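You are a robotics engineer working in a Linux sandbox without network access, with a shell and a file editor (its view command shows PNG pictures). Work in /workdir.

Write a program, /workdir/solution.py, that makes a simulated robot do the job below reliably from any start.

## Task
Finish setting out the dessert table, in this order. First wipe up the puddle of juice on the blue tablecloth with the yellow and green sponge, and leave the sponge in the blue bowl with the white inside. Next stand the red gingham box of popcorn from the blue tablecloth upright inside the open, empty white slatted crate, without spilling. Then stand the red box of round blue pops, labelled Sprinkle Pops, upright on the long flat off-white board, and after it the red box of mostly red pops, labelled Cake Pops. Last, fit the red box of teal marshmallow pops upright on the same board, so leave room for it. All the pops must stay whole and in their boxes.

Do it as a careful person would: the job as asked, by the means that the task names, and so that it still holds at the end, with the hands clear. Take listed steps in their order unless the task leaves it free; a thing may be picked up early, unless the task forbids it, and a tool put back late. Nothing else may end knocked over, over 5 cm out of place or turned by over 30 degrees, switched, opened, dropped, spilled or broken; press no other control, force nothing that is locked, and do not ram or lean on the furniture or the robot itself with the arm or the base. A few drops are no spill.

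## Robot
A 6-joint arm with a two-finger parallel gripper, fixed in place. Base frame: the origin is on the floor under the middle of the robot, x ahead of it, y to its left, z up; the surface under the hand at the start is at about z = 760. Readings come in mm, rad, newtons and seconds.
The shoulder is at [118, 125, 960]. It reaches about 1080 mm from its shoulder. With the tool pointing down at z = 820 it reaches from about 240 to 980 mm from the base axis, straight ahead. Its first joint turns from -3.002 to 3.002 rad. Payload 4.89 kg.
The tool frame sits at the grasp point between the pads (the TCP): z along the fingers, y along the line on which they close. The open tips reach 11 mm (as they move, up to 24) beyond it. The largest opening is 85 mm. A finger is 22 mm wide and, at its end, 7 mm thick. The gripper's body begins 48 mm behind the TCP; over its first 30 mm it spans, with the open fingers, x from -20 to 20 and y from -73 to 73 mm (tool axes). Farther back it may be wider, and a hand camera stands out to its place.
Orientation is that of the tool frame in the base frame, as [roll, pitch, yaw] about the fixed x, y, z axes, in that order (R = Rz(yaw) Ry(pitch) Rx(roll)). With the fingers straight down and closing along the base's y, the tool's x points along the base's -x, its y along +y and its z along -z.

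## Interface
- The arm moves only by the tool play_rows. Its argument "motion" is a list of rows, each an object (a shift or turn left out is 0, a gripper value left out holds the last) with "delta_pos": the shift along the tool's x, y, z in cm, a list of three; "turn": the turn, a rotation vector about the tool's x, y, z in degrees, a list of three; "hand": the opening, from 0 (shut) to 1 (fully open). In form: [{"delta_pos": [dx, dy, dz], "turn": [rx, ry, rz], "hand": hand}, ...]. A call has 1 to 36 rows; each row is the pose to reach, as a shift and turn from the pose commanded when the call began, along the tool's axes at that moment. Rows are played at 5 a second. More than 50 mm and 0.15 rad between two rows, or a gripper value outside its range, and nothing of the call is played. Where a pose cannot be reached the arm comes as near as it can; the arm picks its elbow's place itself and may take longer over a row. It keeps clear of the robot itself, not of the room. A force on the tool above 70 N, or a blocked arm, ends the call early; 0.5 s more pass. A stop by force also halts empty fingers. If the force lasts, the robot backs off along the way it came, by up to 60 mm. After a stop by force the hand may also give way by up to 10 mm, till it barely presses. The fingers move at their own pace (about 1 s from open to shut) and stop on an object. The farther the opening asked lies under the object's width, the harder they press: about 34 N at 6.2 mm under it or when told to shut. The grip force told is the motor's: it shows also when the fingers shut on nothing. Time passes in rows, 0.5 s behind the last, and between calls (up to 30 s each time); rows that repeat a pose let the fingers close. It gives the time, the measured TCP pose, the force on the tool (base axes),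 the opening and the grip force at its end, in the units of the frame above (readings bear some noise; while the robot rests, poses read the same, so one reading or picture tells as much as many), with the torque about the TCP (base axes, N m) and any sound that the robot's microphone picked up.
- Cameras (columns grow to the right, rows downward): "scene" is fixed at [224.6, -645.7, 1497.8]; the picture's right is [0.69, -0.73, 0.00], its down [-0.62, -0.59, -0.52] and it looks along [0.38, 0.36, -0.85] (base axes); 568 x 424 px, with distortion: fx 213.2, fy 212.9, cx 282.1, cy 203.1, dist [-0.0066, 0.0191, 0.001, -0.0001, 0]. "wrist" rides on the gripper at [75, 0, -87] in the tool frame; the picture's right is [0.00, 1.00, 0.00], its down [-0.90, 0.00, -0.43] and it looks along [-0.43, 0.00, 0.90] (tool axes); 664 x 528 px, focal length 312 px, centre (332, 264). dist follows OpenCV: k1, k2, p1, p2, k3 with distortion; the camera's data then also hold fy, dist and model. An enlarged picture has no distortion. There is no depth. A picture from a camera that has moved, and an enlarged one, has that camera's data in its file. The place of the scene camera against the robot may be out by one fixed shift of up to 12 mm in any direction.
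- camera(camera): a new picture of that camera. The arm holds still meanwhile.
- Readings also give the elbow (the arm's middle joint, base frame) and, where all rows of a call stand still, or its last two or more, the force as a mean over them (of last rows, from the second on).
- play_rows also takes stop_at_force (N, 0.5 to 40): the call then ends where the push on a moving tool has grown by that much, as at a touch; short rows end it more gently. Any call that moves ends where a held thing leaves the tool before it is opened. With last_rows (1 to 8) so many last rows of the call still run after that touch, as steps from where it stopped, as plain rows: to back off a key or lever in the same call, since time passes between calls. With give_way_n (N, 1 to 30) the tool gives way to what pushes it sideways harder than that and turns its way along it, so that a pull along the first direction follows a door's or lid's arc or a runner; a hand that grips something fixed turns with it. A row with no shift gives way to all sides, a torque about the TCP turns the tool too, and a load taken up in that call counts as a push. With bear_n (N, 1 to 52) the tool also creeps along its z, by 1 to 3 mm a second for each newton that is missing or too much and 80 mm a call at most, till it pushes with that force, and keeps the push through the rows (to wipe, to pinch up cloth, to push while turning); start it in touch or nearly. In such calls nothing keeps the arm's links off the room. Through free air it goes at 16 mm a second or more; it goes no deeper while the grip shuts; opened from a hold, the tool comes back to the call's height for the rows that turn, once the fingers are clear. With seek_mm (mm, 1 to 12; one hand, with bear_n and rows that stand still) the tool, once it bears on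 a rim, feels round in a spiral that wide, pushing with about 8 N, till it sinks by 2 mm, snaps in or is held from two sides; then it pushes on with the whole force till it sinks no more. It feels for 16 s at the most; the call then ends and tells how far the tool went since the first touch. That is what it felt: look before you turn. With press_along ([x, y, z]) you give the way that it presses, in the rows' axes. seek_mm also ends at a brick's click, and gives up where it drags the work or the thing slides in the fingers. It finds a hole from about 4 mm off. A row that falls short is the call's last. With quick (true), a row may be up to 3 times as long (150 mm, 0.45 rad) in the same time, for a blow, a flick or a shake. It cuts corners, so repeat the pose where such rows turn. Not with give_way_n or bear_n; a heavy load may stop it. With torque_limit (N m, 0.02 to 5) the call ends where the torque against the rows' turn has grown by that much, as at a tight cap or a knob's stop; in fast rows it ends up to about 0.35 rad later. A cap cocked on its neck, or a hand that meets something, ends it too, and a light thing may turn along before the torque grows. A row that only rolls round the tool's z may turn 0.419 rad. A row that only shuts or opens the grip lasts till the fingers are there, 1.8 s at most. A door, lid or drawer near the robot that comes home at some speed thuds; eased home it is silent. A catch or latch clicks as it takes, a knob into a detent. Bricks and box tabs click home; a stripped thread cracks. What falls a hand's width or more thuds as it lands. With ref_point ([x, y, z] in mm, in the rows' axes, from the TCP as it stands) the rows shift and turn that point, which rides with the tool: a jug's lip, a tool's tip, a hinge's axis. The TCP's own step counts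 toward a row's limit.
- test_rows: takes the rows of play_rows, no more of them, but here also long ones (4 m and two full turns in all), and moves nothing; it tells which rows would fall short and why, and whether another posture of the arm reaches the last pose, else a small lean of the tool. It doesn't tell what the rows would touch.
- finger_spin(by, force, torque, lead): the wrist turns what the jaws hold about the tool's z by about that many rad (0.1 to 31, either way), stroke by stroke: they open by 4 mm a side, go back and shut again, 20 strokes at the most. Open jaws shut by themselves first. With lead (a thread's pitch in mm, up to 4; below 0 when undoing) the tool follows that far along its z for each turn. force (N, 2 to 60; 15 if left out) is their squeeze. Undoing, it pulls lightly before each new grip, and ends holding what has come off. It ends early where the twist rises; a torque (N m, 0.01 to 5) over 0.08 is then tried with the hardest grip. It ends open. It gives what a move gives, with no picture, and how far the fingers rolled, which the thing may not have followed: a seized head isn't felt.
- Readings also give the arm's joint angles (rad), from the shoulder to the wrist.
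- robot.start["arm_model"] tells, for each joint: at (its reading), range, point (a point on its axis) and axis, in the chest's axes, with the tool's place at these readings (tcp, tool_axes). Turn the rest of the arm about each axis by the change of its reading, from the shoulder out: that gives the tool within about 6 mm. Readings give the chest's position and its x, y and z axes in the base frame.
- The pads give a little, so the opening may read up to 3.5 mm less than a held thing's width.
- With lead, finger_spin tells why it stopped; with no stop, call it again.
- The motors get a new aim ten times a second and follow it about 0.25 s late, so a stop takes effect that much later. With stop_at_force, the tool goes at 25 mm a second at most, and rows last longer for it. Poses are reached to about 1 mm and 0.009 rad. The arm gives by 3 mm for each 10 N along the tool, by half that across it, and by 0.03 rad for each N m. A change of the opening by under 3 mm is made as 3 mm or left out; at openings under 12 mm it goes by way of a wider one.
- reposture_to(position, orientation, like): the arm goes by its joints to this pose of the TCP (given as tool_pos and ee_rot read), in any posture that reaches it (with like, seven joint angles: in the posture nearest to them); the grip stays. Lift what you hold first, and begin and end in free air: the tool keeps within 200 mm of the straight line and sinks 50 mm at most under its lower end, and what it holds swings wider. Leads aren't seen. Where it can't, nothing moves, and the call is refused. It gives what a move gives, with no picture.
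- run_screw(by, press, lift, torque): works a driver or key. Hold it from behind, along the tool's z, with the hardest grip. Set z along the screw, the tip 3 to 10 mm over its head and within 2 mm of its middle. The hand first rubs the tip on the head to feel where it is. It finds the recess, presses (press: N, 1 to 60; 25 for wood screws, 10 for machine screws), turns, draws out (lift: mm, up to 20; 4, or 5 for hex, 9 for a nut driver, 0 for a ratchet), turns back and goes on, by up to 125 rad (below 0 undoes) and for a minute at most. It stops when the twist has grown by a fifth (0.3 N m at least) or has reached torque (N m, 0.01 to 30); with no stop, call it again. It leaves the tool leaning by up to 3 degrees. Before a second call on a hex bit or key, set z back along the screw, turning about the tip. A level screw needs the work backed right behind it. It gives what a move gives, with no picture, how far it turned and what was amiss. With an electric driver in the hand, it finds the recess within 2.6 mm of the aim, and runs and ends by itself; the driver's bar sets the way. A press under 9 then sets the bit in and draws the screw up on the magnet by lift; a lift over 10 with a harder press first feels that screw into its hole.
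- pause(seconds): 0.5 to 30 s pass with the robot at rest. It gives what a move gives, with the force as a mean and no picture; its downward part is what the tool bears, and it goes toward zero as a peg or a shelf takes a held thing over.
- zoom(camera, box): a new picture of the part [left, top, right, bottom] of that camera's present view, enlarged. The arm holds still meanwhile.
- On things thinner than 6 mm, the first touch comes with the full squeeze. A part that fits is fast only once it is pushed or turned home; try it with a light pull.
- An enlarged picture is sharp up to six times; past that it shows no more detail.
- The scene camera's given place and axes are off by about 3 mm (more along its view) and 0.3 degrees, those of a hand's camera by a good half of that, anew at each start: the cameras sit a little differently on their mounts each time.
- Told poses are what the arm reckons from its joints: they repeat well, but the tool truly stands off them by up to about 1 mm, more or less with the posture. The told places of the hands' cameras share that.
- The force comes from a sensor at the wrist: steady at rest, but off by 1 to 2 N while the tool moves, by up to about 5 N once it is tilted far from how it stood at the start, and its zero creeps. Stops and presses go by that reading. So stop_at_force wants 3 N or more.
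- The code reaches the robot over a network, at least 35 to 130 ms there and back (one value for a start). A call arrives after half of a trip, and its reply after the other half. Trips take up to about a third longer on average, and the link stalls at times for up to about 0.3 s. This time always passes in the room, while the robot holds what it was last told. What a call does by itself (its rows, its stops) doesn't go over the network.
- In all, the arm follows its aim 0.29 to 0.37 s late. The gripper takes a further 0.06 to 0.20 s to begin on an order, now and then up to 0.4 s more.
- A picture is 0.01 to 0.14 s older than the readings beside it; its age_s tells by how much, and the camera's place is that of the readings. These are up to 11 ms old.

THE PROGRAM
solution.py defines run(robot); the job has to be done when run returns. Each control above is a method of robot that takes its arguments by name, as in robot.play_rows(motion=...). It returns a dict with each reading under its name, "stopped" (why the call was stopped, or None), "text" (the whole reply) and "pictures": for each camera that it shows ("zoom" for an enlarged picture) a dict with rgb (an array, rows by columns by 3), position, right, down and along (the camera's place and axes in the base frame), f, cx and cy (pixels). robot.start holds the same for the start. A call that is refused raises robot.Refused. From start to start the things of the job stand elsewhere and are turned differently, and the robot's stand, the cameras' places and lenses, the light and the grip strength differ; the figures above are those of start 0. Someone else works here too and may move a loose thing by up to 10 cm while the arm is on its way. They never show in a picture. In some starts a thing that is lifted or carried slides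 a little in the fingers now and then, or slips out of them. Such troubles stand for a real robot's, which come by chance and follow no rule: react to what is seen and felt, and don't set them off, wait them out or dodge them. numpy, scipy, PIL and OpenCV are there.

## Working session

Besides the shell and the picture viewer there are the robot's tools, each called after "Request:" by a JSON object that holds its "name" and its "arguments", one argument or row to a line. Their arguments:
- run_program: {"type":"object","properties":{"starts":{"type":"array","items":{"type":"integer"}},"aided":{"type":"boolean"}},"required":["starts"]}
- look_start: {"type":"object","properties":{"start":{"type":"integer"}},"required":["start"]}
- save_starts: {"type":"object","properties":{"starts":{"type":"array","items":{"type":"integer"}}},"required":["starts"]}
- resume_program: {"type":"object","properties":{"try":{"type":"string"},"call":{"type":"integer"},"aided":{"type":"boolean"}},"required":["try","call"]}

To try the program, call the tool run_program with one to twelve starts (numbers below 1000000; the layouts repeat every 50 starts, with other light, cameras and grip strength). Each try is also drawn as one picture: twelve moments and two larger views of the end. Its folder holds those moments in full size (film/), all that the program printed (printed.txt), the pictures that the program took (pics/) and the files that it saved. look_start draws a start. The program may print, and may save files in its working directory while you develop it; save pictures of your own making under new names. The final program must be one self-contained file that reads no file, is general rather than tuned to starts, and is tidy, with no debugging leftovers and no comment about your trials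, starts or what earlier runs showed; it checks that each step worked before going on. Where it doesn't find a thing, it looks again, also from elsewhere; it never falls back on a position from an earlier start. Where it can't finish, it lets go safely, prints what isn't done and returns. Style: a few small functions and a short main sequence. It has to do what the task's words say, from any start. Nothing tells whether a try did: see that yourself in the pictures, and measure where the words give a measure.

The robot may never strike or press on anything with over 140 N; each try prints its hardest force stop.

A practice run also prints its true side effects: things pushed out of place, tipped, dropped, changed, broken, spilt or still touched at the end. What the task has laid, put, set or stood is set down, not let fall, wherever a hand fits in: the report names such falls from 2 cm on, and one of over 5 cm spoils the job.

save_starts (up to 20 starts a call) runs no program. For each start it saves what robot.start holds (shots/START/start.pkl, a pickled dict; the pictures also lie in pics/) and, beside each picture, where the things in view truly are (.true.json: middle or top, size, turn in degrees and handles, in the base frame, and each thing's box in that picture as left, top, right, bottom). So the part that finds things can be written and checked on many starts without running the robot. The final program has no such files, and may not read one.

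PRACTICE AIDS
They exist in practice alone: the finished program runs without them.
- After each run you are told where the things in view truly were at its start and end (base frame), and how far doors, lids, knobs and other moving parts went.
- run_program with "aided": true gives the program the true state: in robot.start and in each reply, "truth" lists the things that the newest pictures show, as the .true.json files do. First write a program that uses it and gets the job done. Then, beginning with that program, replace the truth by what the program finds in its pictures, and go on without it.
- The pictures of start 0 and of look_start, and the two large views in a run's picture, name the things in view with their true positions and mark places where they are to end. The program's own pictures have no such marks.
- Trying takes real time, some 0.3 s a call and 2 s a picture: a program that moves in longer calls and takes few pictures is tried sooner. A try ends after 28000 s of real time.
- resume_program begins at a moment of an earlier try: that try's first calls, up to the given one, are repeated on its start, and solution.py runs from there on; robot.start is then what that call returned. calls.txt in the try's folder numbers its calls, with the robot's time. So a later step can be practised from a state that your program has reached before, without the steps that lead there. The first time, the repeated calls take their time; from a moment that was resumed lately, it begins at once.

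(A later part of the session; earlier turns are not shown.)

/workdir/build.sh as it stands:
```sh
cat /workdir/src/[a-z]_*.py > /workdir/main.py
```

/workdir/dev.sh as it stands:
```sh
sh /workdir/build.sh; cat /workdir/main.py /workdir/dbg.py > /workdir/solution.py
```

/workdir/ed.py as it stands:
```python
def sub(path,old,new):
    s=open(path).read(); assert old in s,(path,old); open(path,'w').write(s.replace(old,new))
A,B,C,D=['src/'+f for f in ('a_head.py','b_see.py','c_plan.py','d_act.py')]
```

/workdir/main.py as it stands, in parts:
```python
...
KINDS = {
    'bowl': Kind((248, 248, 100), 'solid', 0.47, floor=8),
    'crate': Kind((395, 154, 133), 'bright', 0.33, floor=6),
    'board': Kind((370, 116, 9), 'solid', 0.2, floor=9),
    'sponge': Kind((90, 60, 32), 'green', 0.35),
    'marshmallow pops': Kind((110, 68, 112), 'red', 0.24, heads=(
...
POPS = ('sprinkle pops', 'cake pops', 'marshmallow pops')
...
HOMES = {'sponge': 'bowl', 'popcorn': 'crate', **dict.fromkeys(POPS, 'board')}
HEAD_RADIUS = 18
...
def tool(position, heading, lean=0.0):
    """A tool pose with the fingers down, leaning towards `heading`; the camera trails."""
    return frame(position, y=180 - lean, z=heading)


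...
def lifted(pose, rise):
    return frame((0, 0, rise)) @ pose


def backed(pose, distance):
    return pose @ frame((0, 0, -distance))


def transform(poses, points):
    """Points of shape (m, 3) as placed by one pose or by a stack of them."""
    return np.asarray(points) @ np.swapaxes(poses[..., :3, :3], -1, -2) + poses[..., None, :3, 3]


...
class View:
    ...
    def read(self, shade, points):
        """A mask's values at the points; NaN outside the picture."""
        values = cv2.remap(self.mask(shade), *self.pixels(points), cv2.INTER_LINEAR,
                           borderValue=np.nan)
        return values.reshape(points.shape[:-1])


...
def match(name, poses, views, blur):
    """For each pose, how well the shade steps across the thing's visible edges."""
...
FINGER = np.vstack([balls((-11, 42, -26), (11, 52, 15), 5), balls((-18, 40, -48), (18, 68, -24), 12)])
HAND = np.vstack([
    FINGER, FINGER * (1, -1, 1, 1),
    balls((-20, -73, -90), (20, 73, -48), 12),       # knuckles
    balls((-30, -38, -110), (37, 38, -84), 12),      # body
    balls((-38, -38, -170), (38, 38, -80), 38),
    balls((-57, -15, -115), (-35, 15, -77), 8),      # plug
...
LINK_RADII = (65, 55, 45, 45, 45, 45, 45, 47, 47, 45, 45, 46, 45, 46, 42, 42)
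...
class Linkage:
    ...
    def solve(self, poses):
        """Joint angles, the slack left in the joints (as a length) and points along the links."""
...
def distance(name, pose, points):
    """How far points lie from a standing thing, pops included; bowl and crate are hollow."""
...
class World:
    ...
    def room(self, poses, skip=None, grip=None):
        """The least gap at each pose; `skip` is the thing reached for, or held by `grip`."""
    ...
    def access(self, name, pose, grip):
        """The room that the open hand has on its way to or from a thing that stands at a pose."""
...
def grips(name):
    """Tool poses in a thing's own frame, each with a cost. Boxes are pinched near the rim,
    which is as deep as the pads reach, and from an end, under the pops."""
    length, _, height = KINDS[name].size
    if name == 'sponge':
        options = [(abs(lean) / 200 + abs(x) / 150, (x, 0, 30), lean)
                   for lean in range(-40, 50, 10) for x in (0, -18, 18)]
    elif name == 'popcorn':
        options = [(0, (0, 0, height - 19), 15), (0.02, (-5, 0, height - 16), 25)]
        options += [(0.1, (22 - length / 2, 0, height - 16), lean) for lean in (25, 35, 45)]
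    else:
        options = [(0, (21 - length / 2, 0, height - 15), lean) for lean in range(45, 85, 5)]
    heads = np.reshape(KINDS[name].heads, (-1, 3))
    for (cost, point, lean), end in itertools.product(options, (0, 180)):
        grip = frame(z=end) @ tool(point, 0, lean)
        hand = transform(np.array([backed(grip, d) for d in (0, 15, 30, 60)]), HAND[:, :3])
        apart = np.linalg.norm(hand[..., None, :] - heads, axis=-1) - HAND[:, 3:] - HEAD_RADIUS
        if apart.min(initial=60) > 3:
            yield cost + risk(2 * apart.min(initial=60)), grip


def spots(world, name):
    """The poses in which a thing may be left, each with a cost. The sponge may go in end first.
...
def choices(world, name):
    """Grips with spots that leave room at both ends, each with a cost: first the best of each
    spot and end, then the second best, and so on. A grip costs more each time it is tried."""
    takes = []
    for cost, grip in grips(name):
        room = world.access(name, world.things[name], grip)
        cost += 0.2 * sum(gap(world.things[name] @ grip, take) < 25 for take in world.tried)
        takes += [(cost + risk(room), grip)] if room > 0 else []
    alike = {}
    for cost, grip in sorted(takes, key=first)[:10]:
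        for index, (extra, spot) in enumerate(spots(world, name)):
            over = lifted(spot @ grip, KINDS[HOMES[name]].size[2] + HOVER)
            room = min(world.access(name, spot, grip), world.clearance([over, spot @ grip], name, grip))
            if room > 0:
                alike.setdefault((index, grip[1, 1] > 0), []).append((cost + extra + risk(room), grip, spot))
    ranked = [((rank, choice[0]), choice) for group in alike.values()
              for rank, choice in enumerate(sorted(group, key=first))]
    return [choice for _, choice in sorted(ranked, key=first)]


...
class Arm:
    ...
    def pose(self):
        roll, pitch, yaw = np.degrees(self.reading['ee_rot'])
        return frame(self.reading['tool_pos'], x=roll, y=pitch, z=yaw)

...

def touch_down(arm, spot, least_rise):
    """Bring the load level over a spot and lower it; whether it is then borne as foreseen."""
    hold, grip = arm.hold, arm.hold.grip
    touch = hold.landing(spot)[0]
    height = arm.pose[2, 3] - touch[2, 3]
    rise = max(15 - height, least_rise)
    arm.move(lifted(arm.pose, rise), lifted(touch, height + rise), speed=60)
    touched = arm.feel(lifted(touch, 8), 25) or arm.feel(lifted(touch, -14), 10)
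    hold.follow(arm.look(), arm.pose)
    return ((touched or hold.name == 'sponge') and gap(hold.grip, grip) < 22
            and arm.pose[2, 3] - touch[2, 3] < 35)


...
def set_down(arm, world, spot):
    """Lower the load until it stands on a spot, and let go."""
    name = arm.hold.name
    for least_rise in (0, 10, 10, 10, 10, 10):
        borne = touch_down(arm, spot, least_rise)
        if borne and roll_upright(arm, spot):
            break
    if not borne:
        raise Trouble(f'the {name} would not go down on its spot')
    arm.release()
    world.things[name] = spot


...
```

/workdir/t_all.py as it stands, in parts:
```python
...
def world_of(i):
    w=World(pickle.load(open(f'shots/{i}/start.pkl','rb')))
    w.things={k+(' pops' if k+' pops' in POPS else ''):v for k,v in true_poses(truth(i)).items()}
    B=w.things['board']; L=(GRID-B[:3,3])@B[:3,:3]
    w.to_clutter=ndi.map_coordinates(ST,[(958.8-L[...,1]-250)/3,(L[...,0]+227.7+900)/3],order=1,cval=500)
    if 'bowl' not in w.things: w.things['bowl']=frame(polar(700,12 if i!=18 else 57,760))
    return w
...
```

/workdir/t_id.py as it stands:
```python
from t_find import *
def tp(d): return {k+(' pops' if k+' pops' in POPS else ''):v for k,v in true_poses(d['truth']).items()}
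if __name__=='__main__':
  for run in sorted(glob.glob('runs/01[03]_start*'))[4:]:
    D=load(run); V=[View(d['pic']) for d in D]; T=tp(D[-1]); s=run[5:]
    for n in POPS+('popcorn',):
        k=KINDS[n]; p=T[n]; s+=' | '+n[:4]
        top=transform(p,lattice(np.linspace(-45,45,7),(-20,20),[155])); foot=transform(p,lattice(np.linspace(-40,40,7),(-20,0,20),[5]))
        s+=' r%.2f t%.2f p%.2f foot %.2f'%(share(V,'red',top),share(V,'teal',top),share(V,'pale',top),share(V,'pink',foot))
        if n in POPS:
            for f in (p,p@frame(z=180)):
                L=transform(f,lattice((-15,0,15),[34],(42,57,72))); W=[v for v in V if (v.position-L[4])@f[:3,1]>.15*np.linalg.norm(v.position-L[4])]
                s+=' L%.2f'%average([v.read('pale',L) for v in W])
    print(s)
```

```bash
cd /workdir && cat > t_lim.py <<'E'
from t_all import *
def why(w,name,pose,grip):
    w2=copy.copy(w); w2.things={**w.things,name:pose}; out=[]
    for d,up in ((0,0),(40,0),(80,0),(120,0),(120,50),(120,100)):
        p=lifted(backed(pose@grip,d),up); a,s,links=w.linkage.solve(p[None])
        pts=np.vstack([links[0],transform(p,HAND[:,:3])]); rad=np.r_[LINK_RADII,HAND[:,3]]
        best=min((float((g:=distance(n,q,pts)-rad).min()),n[:4],int(g.argmin())) for n,q in w2.things.items() if n not in('board',name) or (up and n==name))
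        out.append('%.0f:%s/%d s%.0f r%.0f'%(*best,s[0],w2.room(p[None],None if up else name)[0]))
    return '  '.join(out)
if __name__=='__main__':
  for i in map(int,sys.argv[2:]):
    w=world_of(i); n=[k for k in HOMES if k.startswith(sys.argv[1])][0]
    for k in HOMES:
        if k==n: break
        w.things[k]=spots(w,k)[0][1]
    for c,g in grips(n):
        if w.access(n,w.things[n],g)>-25: print(i,'%.0f %.0f c%.2f'%(np.degrees(np.arctan2(np.hypot(*g[:2,2]),-g[2,2])),g[0,3],c),why(w,n,w.things[n],g))
E
python t_lim.py cake 18 44 3; python t_lim.py popc 6 32 15 24
```

```text
18 50 -34 c0.43 2:mars/8 s96 r2  34:mars/8 s96 r34  52:mars/189 s96 r52  44:mars/190 s97 r44  64:mars/190 s97 r64  100:mars/190 s97 r100
18 55 -34 c0.20 -13:mars/8 s78 r-13  18:mars/8 s78 r18  50:mars/15 s79 r50  43:mars/159 s81 r43  53:mars/190 s81 r53  84:mars/190 s81 r84
44 50 -34 c0.43 1:mars/8 s96 r1  33:mars/8 s96 r33  52:mars/189 s96 r52  45:mars/190 s97 r45  64:mars/190 s97 r64  100:mars/190 s97 r100
44 55 -34 c0.20 -15:mars/8 s78 r-15  17:mars/8 s78 r17  50:mars/15 s79 r50  43:mars/159 s80 r43  53:mars/190 s80 r53  85:mars/190 s80 r85
3 50 -34 c0.43 10:mars/8 s96 r10  43:mars/8 s96 r43  52:mars/189 s97 r52  45:mars/189 s99 r45  64:mars/190 s99 r64  100:mars/190 s99 r100
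3 55 -34 c0.20 -3:mars/8 s78 r-3  28:mars/8 s80 r28  50:mars/15 s81 r50  43:mars/189 s84 r43  53:mars/190 s84 r53  85:mars/190 s84 r85
3 60 -34 c0.09 -17:mars/8 s61 r-17  13:mars/8 s63 r13  36:mars/15 s66 r36  32:mars/159 s70 r32  46:mars/190 s70 r46  70:mars/190 s70 r70
6 15 0 c0.00 -2:mars/30 s167 r-2  6:mars/31 s164 r6  38:mars/31 s161 r38  76:mars/31 s158 r50  123:mars/31 s158 r52  171:mars/35 s158 r52
6 15 0 c0.00 -14:mars/27 s142 r-14  -4:mars/23 s142 r-4  27:mars/23 s141 r27  64:mars/23 s141 r64  114:mars/23 s141 r93  163:mars/23 s141 r95
6 25 -5 c0.02 -1:mars/31 s148 r-1  14:mars/31 s143 r14  48:mars/31 s139 r33  86:mars/31 s134 r30  127:popc/23 s134 r32  174:mars/35 s134 r33
6 25 5 c0.02 -14:mars/27 s108 r-14  -5:mars/23 s107 r-5  24:mars/23 s106 r24  59:mars/23 s105 r59  109:mars/23 s105 r100  159:mars/23 s105 r101
6 25 -31 c0.10 20:mars/31 s141 r20  38:mars/31 s136 r29  68:mars/31 s132 r26  103:mars/31 s128 r22  131:popc/23 s128 r24  179:popc/23 s128 r25
6 25 31 c0.10 -15:mars/27 s106 r-15  -7:mars/23 s105 r-7  24:mars/23 s105 r24  59:mars/23 s104 r59  109:mars/23 s104 r102  159:mars/23 s104 r104
6 35 -31 c0.10 19:mars/31 s121 r16  42:mars/31 s116 r13  74:mars/31 s111 r10  111:mars/31 s106 r6  125:popc/23 s106 r9  173:popc/23 s106 r10
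6 35 31 c0.10 -19:mars/27 s71 r-19  -9:mars/23 s69 r-9  17:mars/23 s69 r17  48:mars/23 s68 r48  98:mars/23 s68 r83  148:mars/23 s68 r83
6 45 -31 c0.10 19:mars/31 s100 r7  46:mars/31 s94 r2  80:mars/31 s89 r-4  118:mars/31 s84 r-9  119:popc/23 s84 r-9  164:popc/23 s84 r-8
6 45 31 c0.10 -23:mars/27 s35 r-23  -10:mars/23 s33 r-10  8:mars/23 s33 r8  35:mars/23 s33 r35  85:mars/23 s33 r48  135:mars/23 s33 r48
32 15 0 c0.00 57:mars/19 s134 r57  67:mars/19 s140 r63  88:mars/19 s148 r58  117:mars/19 s158 r57  132:popc/23 s158 r56  181:popc/35 s154 r55
32 15 0 c0.00 41:mars/96 s150 r41  50:mars/39 s148 r50  58:mars/35 s145 r58  80:mars/35 s143 r75  124:mars/35 s143 r75  171:mars/35 s143 r75
32 25 -5 c0.02 60:mars/19 s115 r54  76:mars/19 s118 r58  102:mars/19 s124 r71  133:mars/19 s131 r56  127:popc/23 s140 r39  177:popc/23 s134 r31
32 25 5 c0.02 29:mars/96 s128 r29  38:mars/39 s129 r38  47:mars/35 s125 r47  69:mars/35 s122 r69  115:mars/35 s122 r96  163:mars/35 s122 r96
32 25 -31 c0.10 84:mars/19 s106 r50  101:mars/19 s110 r63  125:mars/19 s117 r63  155:mars/19 s126 r56  131:popc/23 s131 r39  179:popc/23 s126 r22
32 25 31 c0.10 11:mars/39 s127 r11  25:mars/35 s123 r25  36:mars/35 s120 r36  64:mars/35 s117 r64  112:mars/35 s117 r109  161:mars/35 s103 r110
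32 35 -31 c0.10 83:mars/19 s90 r53  105:mars/19 s91 r51  133:mars/19 s96 r42  166:mars/19 s103 r28  125:popc/23 s120 r28  173:popc/23 s113 r-6
32 35 31 c0.10 7:mars/39 s110 r7  20:mars/39 s105 r20  29:mars/35 s101 r29  52:mars/35 s98 r52  100:mars/35 s91 r106  150:mars/35 s66 r81
32 45 -31 c0.10 82:mars/19 s75 r40  110:mars/19 s74 r34  141:mars/19 s77 r17  176:mars/19 s84 r-1  119:popc/23 s102 r-1  164:popc/35 s106 r-1
32 45 31 c0.10 -1:mars/96 s90 r-1  10:mars/39 s86 r10  20:mars/35 s82 r20  38:mars/35 s73 r38  87:mars/35 s54 r69  136:mars/35 s32 r47
15 15 0 c0.00 19:mars/190 s54 r19  58:mars/190 s52 r58  64:mars/35 s51 r64  84:mars/35 s50 r65  127:mars/35 s50 r65  173:mars/35 s50 r65
15 15 0 c0.00 67:mars/19 s87 r67  77:mars/19 s93 r77  98:mars/19 s101 r98  126:mars/19 s111 r106  132:popc/23 s108 r86  181:popc/23 s104 r72
15 25 -5 c0.02 4:mars/190 s44 r4  39:mars/190 s43 r39  50:mars/35 s41 r50  68:mars/35 s39 r54  114:mars/35 s39 r54  163:mars/35 s39 r54
15 25 5 c0.02 70:mars/19 s60 r70  87:mars/19 s62 r77  113:mars/19 s68 r83  144:mars/19 s76 r75  127:popc/23 s75 r75  177:popc/23 s71 r75
15 25 -31 c0.10 5:mars/190 s42 r5  25:mars/34 s40 r25  32:mars/35 s38 r32  60:mars/35 s37 r52  109:mars/35 s37 r52  159:mars/35 s37 r52
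15 25 31 c0.10 96:mars/19 s48 r63  113:mars/19 s51 r66  137:mars/19 s58 r70  167:mars/19 s66 r63  131:popc/23 s57 r63  179:popc/23 s54 r63
15 35 -31 c0.10 -12:mars/190 s33 r-12  16:mars/39 s31 r16  21:mars/35 s30 r21  48:mars/35 s28 r43  98:mars/35 s28 r43  148:mars/35 s28 r43
15 35 31 c0.10 95:mars/19 s24 r39  118:mars/19 s23 r38  146:mars/19 s26 r41  179:mars/19 s31 r46  125:popc/23 s21 r36  173:popc/23 s18 r33
15 45 -31 c0.10 -17:mars/188 s24 r-17  4:mars/39 s22 r4  9:mars/35 s21 r9  35:mars/35 s19 r34  85:mars/35 s19 r34  135:mars/35 s19 r34
24 15 0 c0.00 58:mars/96 s4 r19  67:mars/39 s3 r18  78:mars/35 s3 r18  96:mars/35 s2 r17  132:popc/23 s2 r17  180:mars/35 s2 r17
24 15 0 c0.00 76:mars/25 s77 r76  86:mars/19 s84 r86  104:mars/19 s92 r104  131:mars/19 s103 r108  132:popc/23 s98 r95  181:popc/23 s95 r72
24 25 -5 c0.02 48:mars/96 s1 r16  56:mars/39 s0 r15  68:mars/35 s-0 r-0  85:mars/35 s-1 r-1  126:mars/35 s-1 r-1  171:mars/35 s-1 r-1
24 25 5 c0.02 81:mars/19 s51 r66  95:mars/19 s54 r69  118:mars/19 s59 r74  147:mars/19 s68 r83  127:popc/23 s66 r81  177:popc/23 s62 r77
24 25 -31 c0.10 35:mars/96 s-0 r-0  47:mars/39 s-1 r-1  58:mars/35 s-1 r-1  81:mars/35 s-2 r-2  123:mars/35 s-2 r-2  169:mars/35 s-2 r-2
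24 25 31 c0.10 102:mars/19 s39 r54  117:mars/19 s43 r58  140:mars/19 s50 r65  167:mars/19 s57 r72  131:popc/23 s48 r63  179:popc/23 s45 r60
24 35 -31 c0.10 30:mars/96 s-3 r-3  41:mars/39 s-3 r-3  53:mars/35 s-4 r-4  74:mars/35 s-4 r-4  115:mars/35 s-4 r-4  160:mars/35 s-4 r-4
24 35 31 c0.10 101:mars/19 s16 r31  121:mars/19 s15 r30  148:mars/19 s18 r33  178:mars/19 s25 r40  125:popc/23 s15 r30  173:popc/23 s12 r27
24 45 -31 c0.10 25:mars/96 s-5 r-5  35:mars/39 s-6 r-6  48:mars/35 s-6 r-6  68:mars/35 s-7 r-7  106:mars/35 s-7 r-7  150:mars/35 s-7 r-7
```

```bash
cd /workdir && cat > t_lim2.py <<'E'
from t_all import *
for i in (18,44,3,24):
    w=world_of(i); n='cake pops'; M=w.things['marshmallow pops']
    for lean in (45,47.5,50,55):
        g=tool((-34,0,97),0,lean); p=w.things[n]@g; pts=w.linkage.solve(p[None])[2][0]
        loc=transform(np.linalg.inv(M),pts); H=np.array(KINDS['marshmallow pops'].heads)
        D=np.linalg.norm(loc[:,None]-H,axis=-1)-np.array(LINK_RADII)[:,None]-18
        print(i,lean,loc[8],'spheres %.0f'%D.min(),np.unravel_index(D.argmin(),D.shape)[0],'hull %.0f'%(distance('marshmallow pops',M,pts)-LINK_RADII).min())
E
python t_lim2.py; grep -l "start\(18\|44\|68\|94\|118\|144\|[0-9]18\|[0-9]44\|[0-9]68\|[0-9]94\)/" runs/*/log.txt 2>/dev/null; ls -d runs/*start{68,318,344} ; grep -h "plan cake" runs/*start{68,318,344}/log.txt
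```

```text
18 45 [-14.4 -25.6 244.6] spheres 17 8 hull 17
18 47.5 [-20.8 -23.6 237.4] spheres 9 8 hull 9
18 50 [-26.9 -21.7 229.9] spheres 2 8 hull 2
18 55 [-38.2 -18.1 214.6] spheres -10 8 hull -13
44 45 [-15.6 -27.8 244.1] spheres 16 8 hull 16
44 47.5 [-22.1 -25.9 236.7] spheres 9 8 hull 9
44 50 [-28.3 -24.  229.1] spheres 2 8 hull 1
44 55 [-39.6 -20.6 213.4] spheres -10 8 hull -15
3 45 [ -8.1 -17.  251.8] spheres 25 8 hull 24
3 47.5 [-14.4 -15.2 245.2] spheres 18 8 hull 17
3 50 [-20.4 -13.5 238.5] spheres 11 8 hull 10
3 55 [-31.4 -10.4 224.7] spheres -1 8 hull -3
24 45 [ -8.8 -17.4 253.2] spheres 26 8 hull 25
24 47.5 [-15.3 -15.8 246.5] spheres 19 8 hull 18
24 50 [-21.3 -14.2 239.6] spheres 12 8 hull 12
24 55 [-32.5 -11.4 225.6] spheres 0 8 hull -2
runs/007_start68
runs/013_start68
runs/016_start68
runs/020_start344
runs/021_start318
plan cake pops lean 50 x -34 spot (959 398 769 0.2) access 18 49
plan cake pops lean 50 x -34 spot (956 394 769 -0.2) access 16 45
plan cake pops lean 50 x -34 spot (993 -365 769 -45.0) access 16 48
```

```bash
cd /workdir && python - <<'E'
from main import *
for n in POPS:
  heads=np.array(KINDS[n].heads); L=KINDS[n].size[0]
  for inset in (21,17):
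    s=''
    for lean in (40,45,47.5,50,55,65,70,72.5):
        grip=tool((inset-L/2,0,97),0,lean)
        hand = transform(np.array([backed(grip, d) for d in (0, 15, 30, 60)]), HAND[:, :3])
        apart = np.linalg.norm(hand[..., None, :] - heads, axis=-1) - HAND[:, 3:] - HEAD_RADIUS
        k=np.unravel_index(apart.argmin(),apart.shape)
        s+=' %g:%.0f(%d)'%(lean,apart.min(),k[1])
    print(n,inset,s)
print(len(FINGER))
E
```

```text
sprinkle pops 21  40:1(44) 45:6(44) 47.5:8(44) 50:11(44) 55:15(44) 65:23(8) 70:26(8) 72.5:27(8)
sprinkle pops 17  40:5(44) 45:10(44) 47.5:12(44) 50:14(44) 55:19(44) 65:26(8) 70:28(8) 72.5:30(8)
cake pops 21  40:-4(35) 45:0(35) 47.5:3(35) 50:5(35) 55:10(35) 65:19(35) 70:23(20) 72.5:25(20)
cake pops 17  40:-1(35) 45:4(35) 47.5:6(35) 50:9(35) 55:13(35) 65:22(35) 70:25(20) 72.5:27(20)
marshmallow pops 21  40:-23(40) 45:-18(41) 47.5:-16(41) 50:-14(41) 55:-9(41) 65:1(41) 70:7(41) 72.5:9(41)
marshmallow pops 17  40:-21(41) 45:-17(41) 47.5:-14(41) 50:-12(41) 55:-6(41) 65:4(41) 70:9(41) 72.5:12(41)
12
```

```bash
cd /workdir && cat > t_early.py <<'E'
import glob,re,numpy as np,collections
R=collections.defaultdict(list)
for f in sorted(glob.glob('runs/02[0-9]_*/log.txt')+glob.glob('runs/03*/log.txt')):
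    L=open(f).read().split('\n'); name=None
    for j,l in enumerate(L):
        if l.startswith('plan '): name=l[5:10]
        if 'stop_at_force\': 7}' in l and j+1<len(L) and re.match(r'   play 1 (46|60|67) ',L[j+1]): z0=float(re.search(r'\[(.*?)\]',l)[1].split()[2])
        if l.startswith('confirm'):
            for m in range(j,j-12,-1):
                if "4.5}" in L[m]:
                    z=float(re.search(r'\[(.*?)\]',L[m])[1].split()[2])
                    fo=[x for x in L[m:j] if x.startswith('follow')][0]; dz,t=map(float,re.match(r'follow \d x\S+ z(\S+) tilt (\S+)',fo).groups())
                    fl={'spong':8,'popco':6}.get(name,9)
                    if abs(t)<3: R[name].append((round(z-z0-fl+dz),'stopped' in L[m],f[5:-8]))
                    break
for n,v in R.items():
    e=np.array([x[0] for x in v]); print(n,len(e),np.percentile(e,[0,5,50,95,100]),[x for x in v if x[0]>9 or not x[1]][:8])
E
python t_early.py
```

```text
Traceback (most recent call last):
  File "/workdir/t_early.py", line 14, in <module>
    if abs(t)<3: R[name].append((round(z-z0-fl+dz),'stopped' in L[m],f[5:-8]))
                                         ^^
NameError: name 'z0' is not defined. Did you mean: 'z'?
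```

```bash
cd /workdir && sed -i "s/if 'stop_at_force\\\\': 7}' in l and j+1<len(L) and re.match(r'   play 1 (46|60|67) ',L\[j+1\]):/if re.match(r'   play 1 (46|60|67)(.0)? ',l):/" t_early.py && sed -n 7p t_early.py | cut -c1-120 && python t_early.py
```

```text
        if re.match(r'   play 1 (46|60|67)(.0)? ',l): z0=float(re.search(r'\[(.*?)\]',l)[1].split()[2])Traceback (most recent call last):
  File "/workdir/t_early.py", line 14, in <module>
    if abs(t)<3: R[name].append((round(z-z0-fl+dz),'stopped' in L[m],f[5:-8]))
                                         ^^
NameError: name 'z0' is not defined. Did you mean: 'z'?
```

```bash
cd /workdir && sed -i "s#runs/02\[0-9\]_#runs/02[6-9]_#" t_early.py && python t_early.py
```

```text
Traceback (most recent call last):
  File "/workdir/t_early.py", line 14, in <module>
    if abs(t)<3: R[name].append((round(z-z0-fl+dz),'stopped' in L[m],f[5:-8]))
                                         ^^
NameError: name 'z0' is not defined. Did you mean: 'z'?
```

```bash
cd /workdir && grep -m3 "play 1 " runs/031_start652/log.txt | cat -A | cut -c1-90; sed -i "s/r'   play 1 (46|60|67)(.0)? '/r' +play 1 (46|60|67)(.0)? '/" t_early.py; python t_early.py
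```

```text
   play 1 46 {} [ 274.2 -318.8  791.3] F [-1.1  0.5  4.1] w 46.8 6.6 $
   play 1 42.95 {} [ 274.2 -319.   791.5] F [-0.2  0.8  7.9] w 37.2 12.6 $
   play 1 85.0 {} [691.6 123.7 801. ] F [-0.3 -0.2 -0.1] w 84.8 0.0 $Traceback (most recent call last):
  File "/workdir/t_early.py", line 14, in <module>
    if abs(t)<3: R[name].append((round(z-z0-fl+dz),'stopped' in L[m],f[5:-8]))
                                         ^^
NameError: name 'z0' is not defined. Did you mean: 'z'?
```

```bash
cd /workdir && sed -i "s/name=None$/name=None; z0=np.nan/; s/if abs(t)<3:/if abs(t)<3 and z0==z0:/; s/name=l\[5:10\]/name=l[5:10]; z0=np.nan/" t_early.py; python t_early.py
```

```text
sprin 28 [-1.   -0.65  0.    1.    3.  ] []
marsh 28 [-1.   -0.65  0.    2.3   4.  ] []
popco 26 [-1.   -0.75  0.    2.75 10.  ] [(10, True, '030_start547')]
cake  22 [0. 0. 0. 0. 0.] []
spong 24 [2. 2. 2. 3. 4.] []
```

```bash
cd /workdir && python - <<'E'
from ed import *
sub(C,'''        options = [(0, (21 - length / 2, 0, height - 15), lean) for lean in range(45, 85, 5)]
''','''        options = [(cost, (inset - length / 2, 0, height - 15), lean)
                   for cost, inset in ((0, 21), (0.25, 17)) for lean in range(45, 85, 5)]
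''')
sub(C,'sorted(takes, key=first)[:10]','sorted(takes, key=first)[:16]')
sub(D,'''def touch_down(arm, spot, least_rise):
    """Bring the load level over a spot and lower it; whether it is then borne as foreseen."""''','''def touch_down(arm, spot, least_rise, tolerance):
    """Bring the load over a spot and lower it; whether it is then borne about as foreseen."""''')
sub(D,"arm.pose[2, 3] - touch[2, 3] < 35)","arm.pose[2, 3] - touch[2, 3] < tolerance)")
sub(D,'''    for least_rise in (0, 10, 10, 10, 10, 10):
        borne = touch_down(arm, spot, least_rise)
''','''    for attempt, tolerance in enumerate((8, 12, 35, 35, 35, 35)):
        borne = touch_down(arm, spot, 10 * (attempt > 0), tolerance)
''')
E
sh build.sh; (OMP_NUM_THREADS=1 python t_all.py 18 3 6 0 8 > /tmp/a0.txt 2>&1 & OMP_NUM_THREADS=1 python t_all.py 44 24 4 32 15 > /tmp/a1.txt 2>&1; wait); cat /tmp/a0.txt /tmp/a1.txt | sort -n | sed -E 's/ sw[0-9.]+ sl[0-9-]+//g; s/ H[0-9]+\/[0-9]+//g'
```

```text
0|sp 0,0,0 c37 43 29 29|po 45,-31,-0 c43 20 14 29|sp 45,-32,-118 c50 35 20 20|ca 50,-34,118 c44 20 20 45|ma 70,-34,-0 c24 36 17 18 27s
3|sp 0,0,0 c38 52 29 29|po 25,-5,-0 c77 50 14 42|sp 45,-32,-118 c34 36 26 26|ca 45,-38,118 c50 24 24 47|ma 70,-34,0 c26 28 17 18 26s
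4|sp 0,0,0 c38 31 29 29|po 35,-31,-0 c34 34 14 30|sp 45,-32,-118 c50 35 17 17|ca 50,-34,118 c45 21 20 45|ma 70,-34,-0 c39 38 17 18 23s
6|sp -10,0,0 c35 28 24 29|po 35,-31,-90 c6 6 8 30|sp 45,-32,-118 c50 35 12 12|ca 55,-34,118 c43 18 18 41|ma 70,-34,-0 c37 38 17 18 17s
8|sp 0,0,0 c31 48 29 29|po 35,31,-0 c51 44 14 30|sp 45,-32,-118 c50 35 14 14|ca 55,-34,118 c43 19 19 43|ma 70,-34,0 c23 37 17 18 23s
15|sp 20,0,21 c38 21 21 26|po 35,31,-90 c33 33 14 30|sp 45,-32,-118 c50 35 17 17|ca 50,-34,118 c45 21 20 45|ma 70,-34,-0 c39 38 17 18 20s
18|sp -20,0,0 c38 23 23 29|po 25,-5,0 c44 70 14 53|sp 45,-32,-118 c50 35 32 26|ca 45,-38,118 c49 17 17 46|ma 70,-34,0 c37 35 17 18 22s
24|sp -10,0,0 c35 32 29 29|po 35,31,0 c28 27 14 30|sp 45,-32,-118 c50 35 22 22|ca 45,-38,118 c49 26 26 47|ma 70,-34,-0 c39 34 17 18 23s
32|sp 0,0,0 c36 50 29 29|po 35,31,0 c52 7 7 30|sp 45,-32,-118 c50 35 22 22|ca 45,-38,118 c49 26 26 47|ma 70,-34,-0 c39 34 17 18 22s
44|sp 0,0,0 c38 48 29 29|po 25,-5,0 c63 68 14 47|sp 45,-32,-118 c39 35 31 25|ca 45,-38,118 c49 17 17 46|ma 70,-34,0 c29 33 17 18 21s
```

```bash
cd /workdir && sh dev.sh; python -c "import solution"; rm -f log.txt
```

```text
(no output)
```

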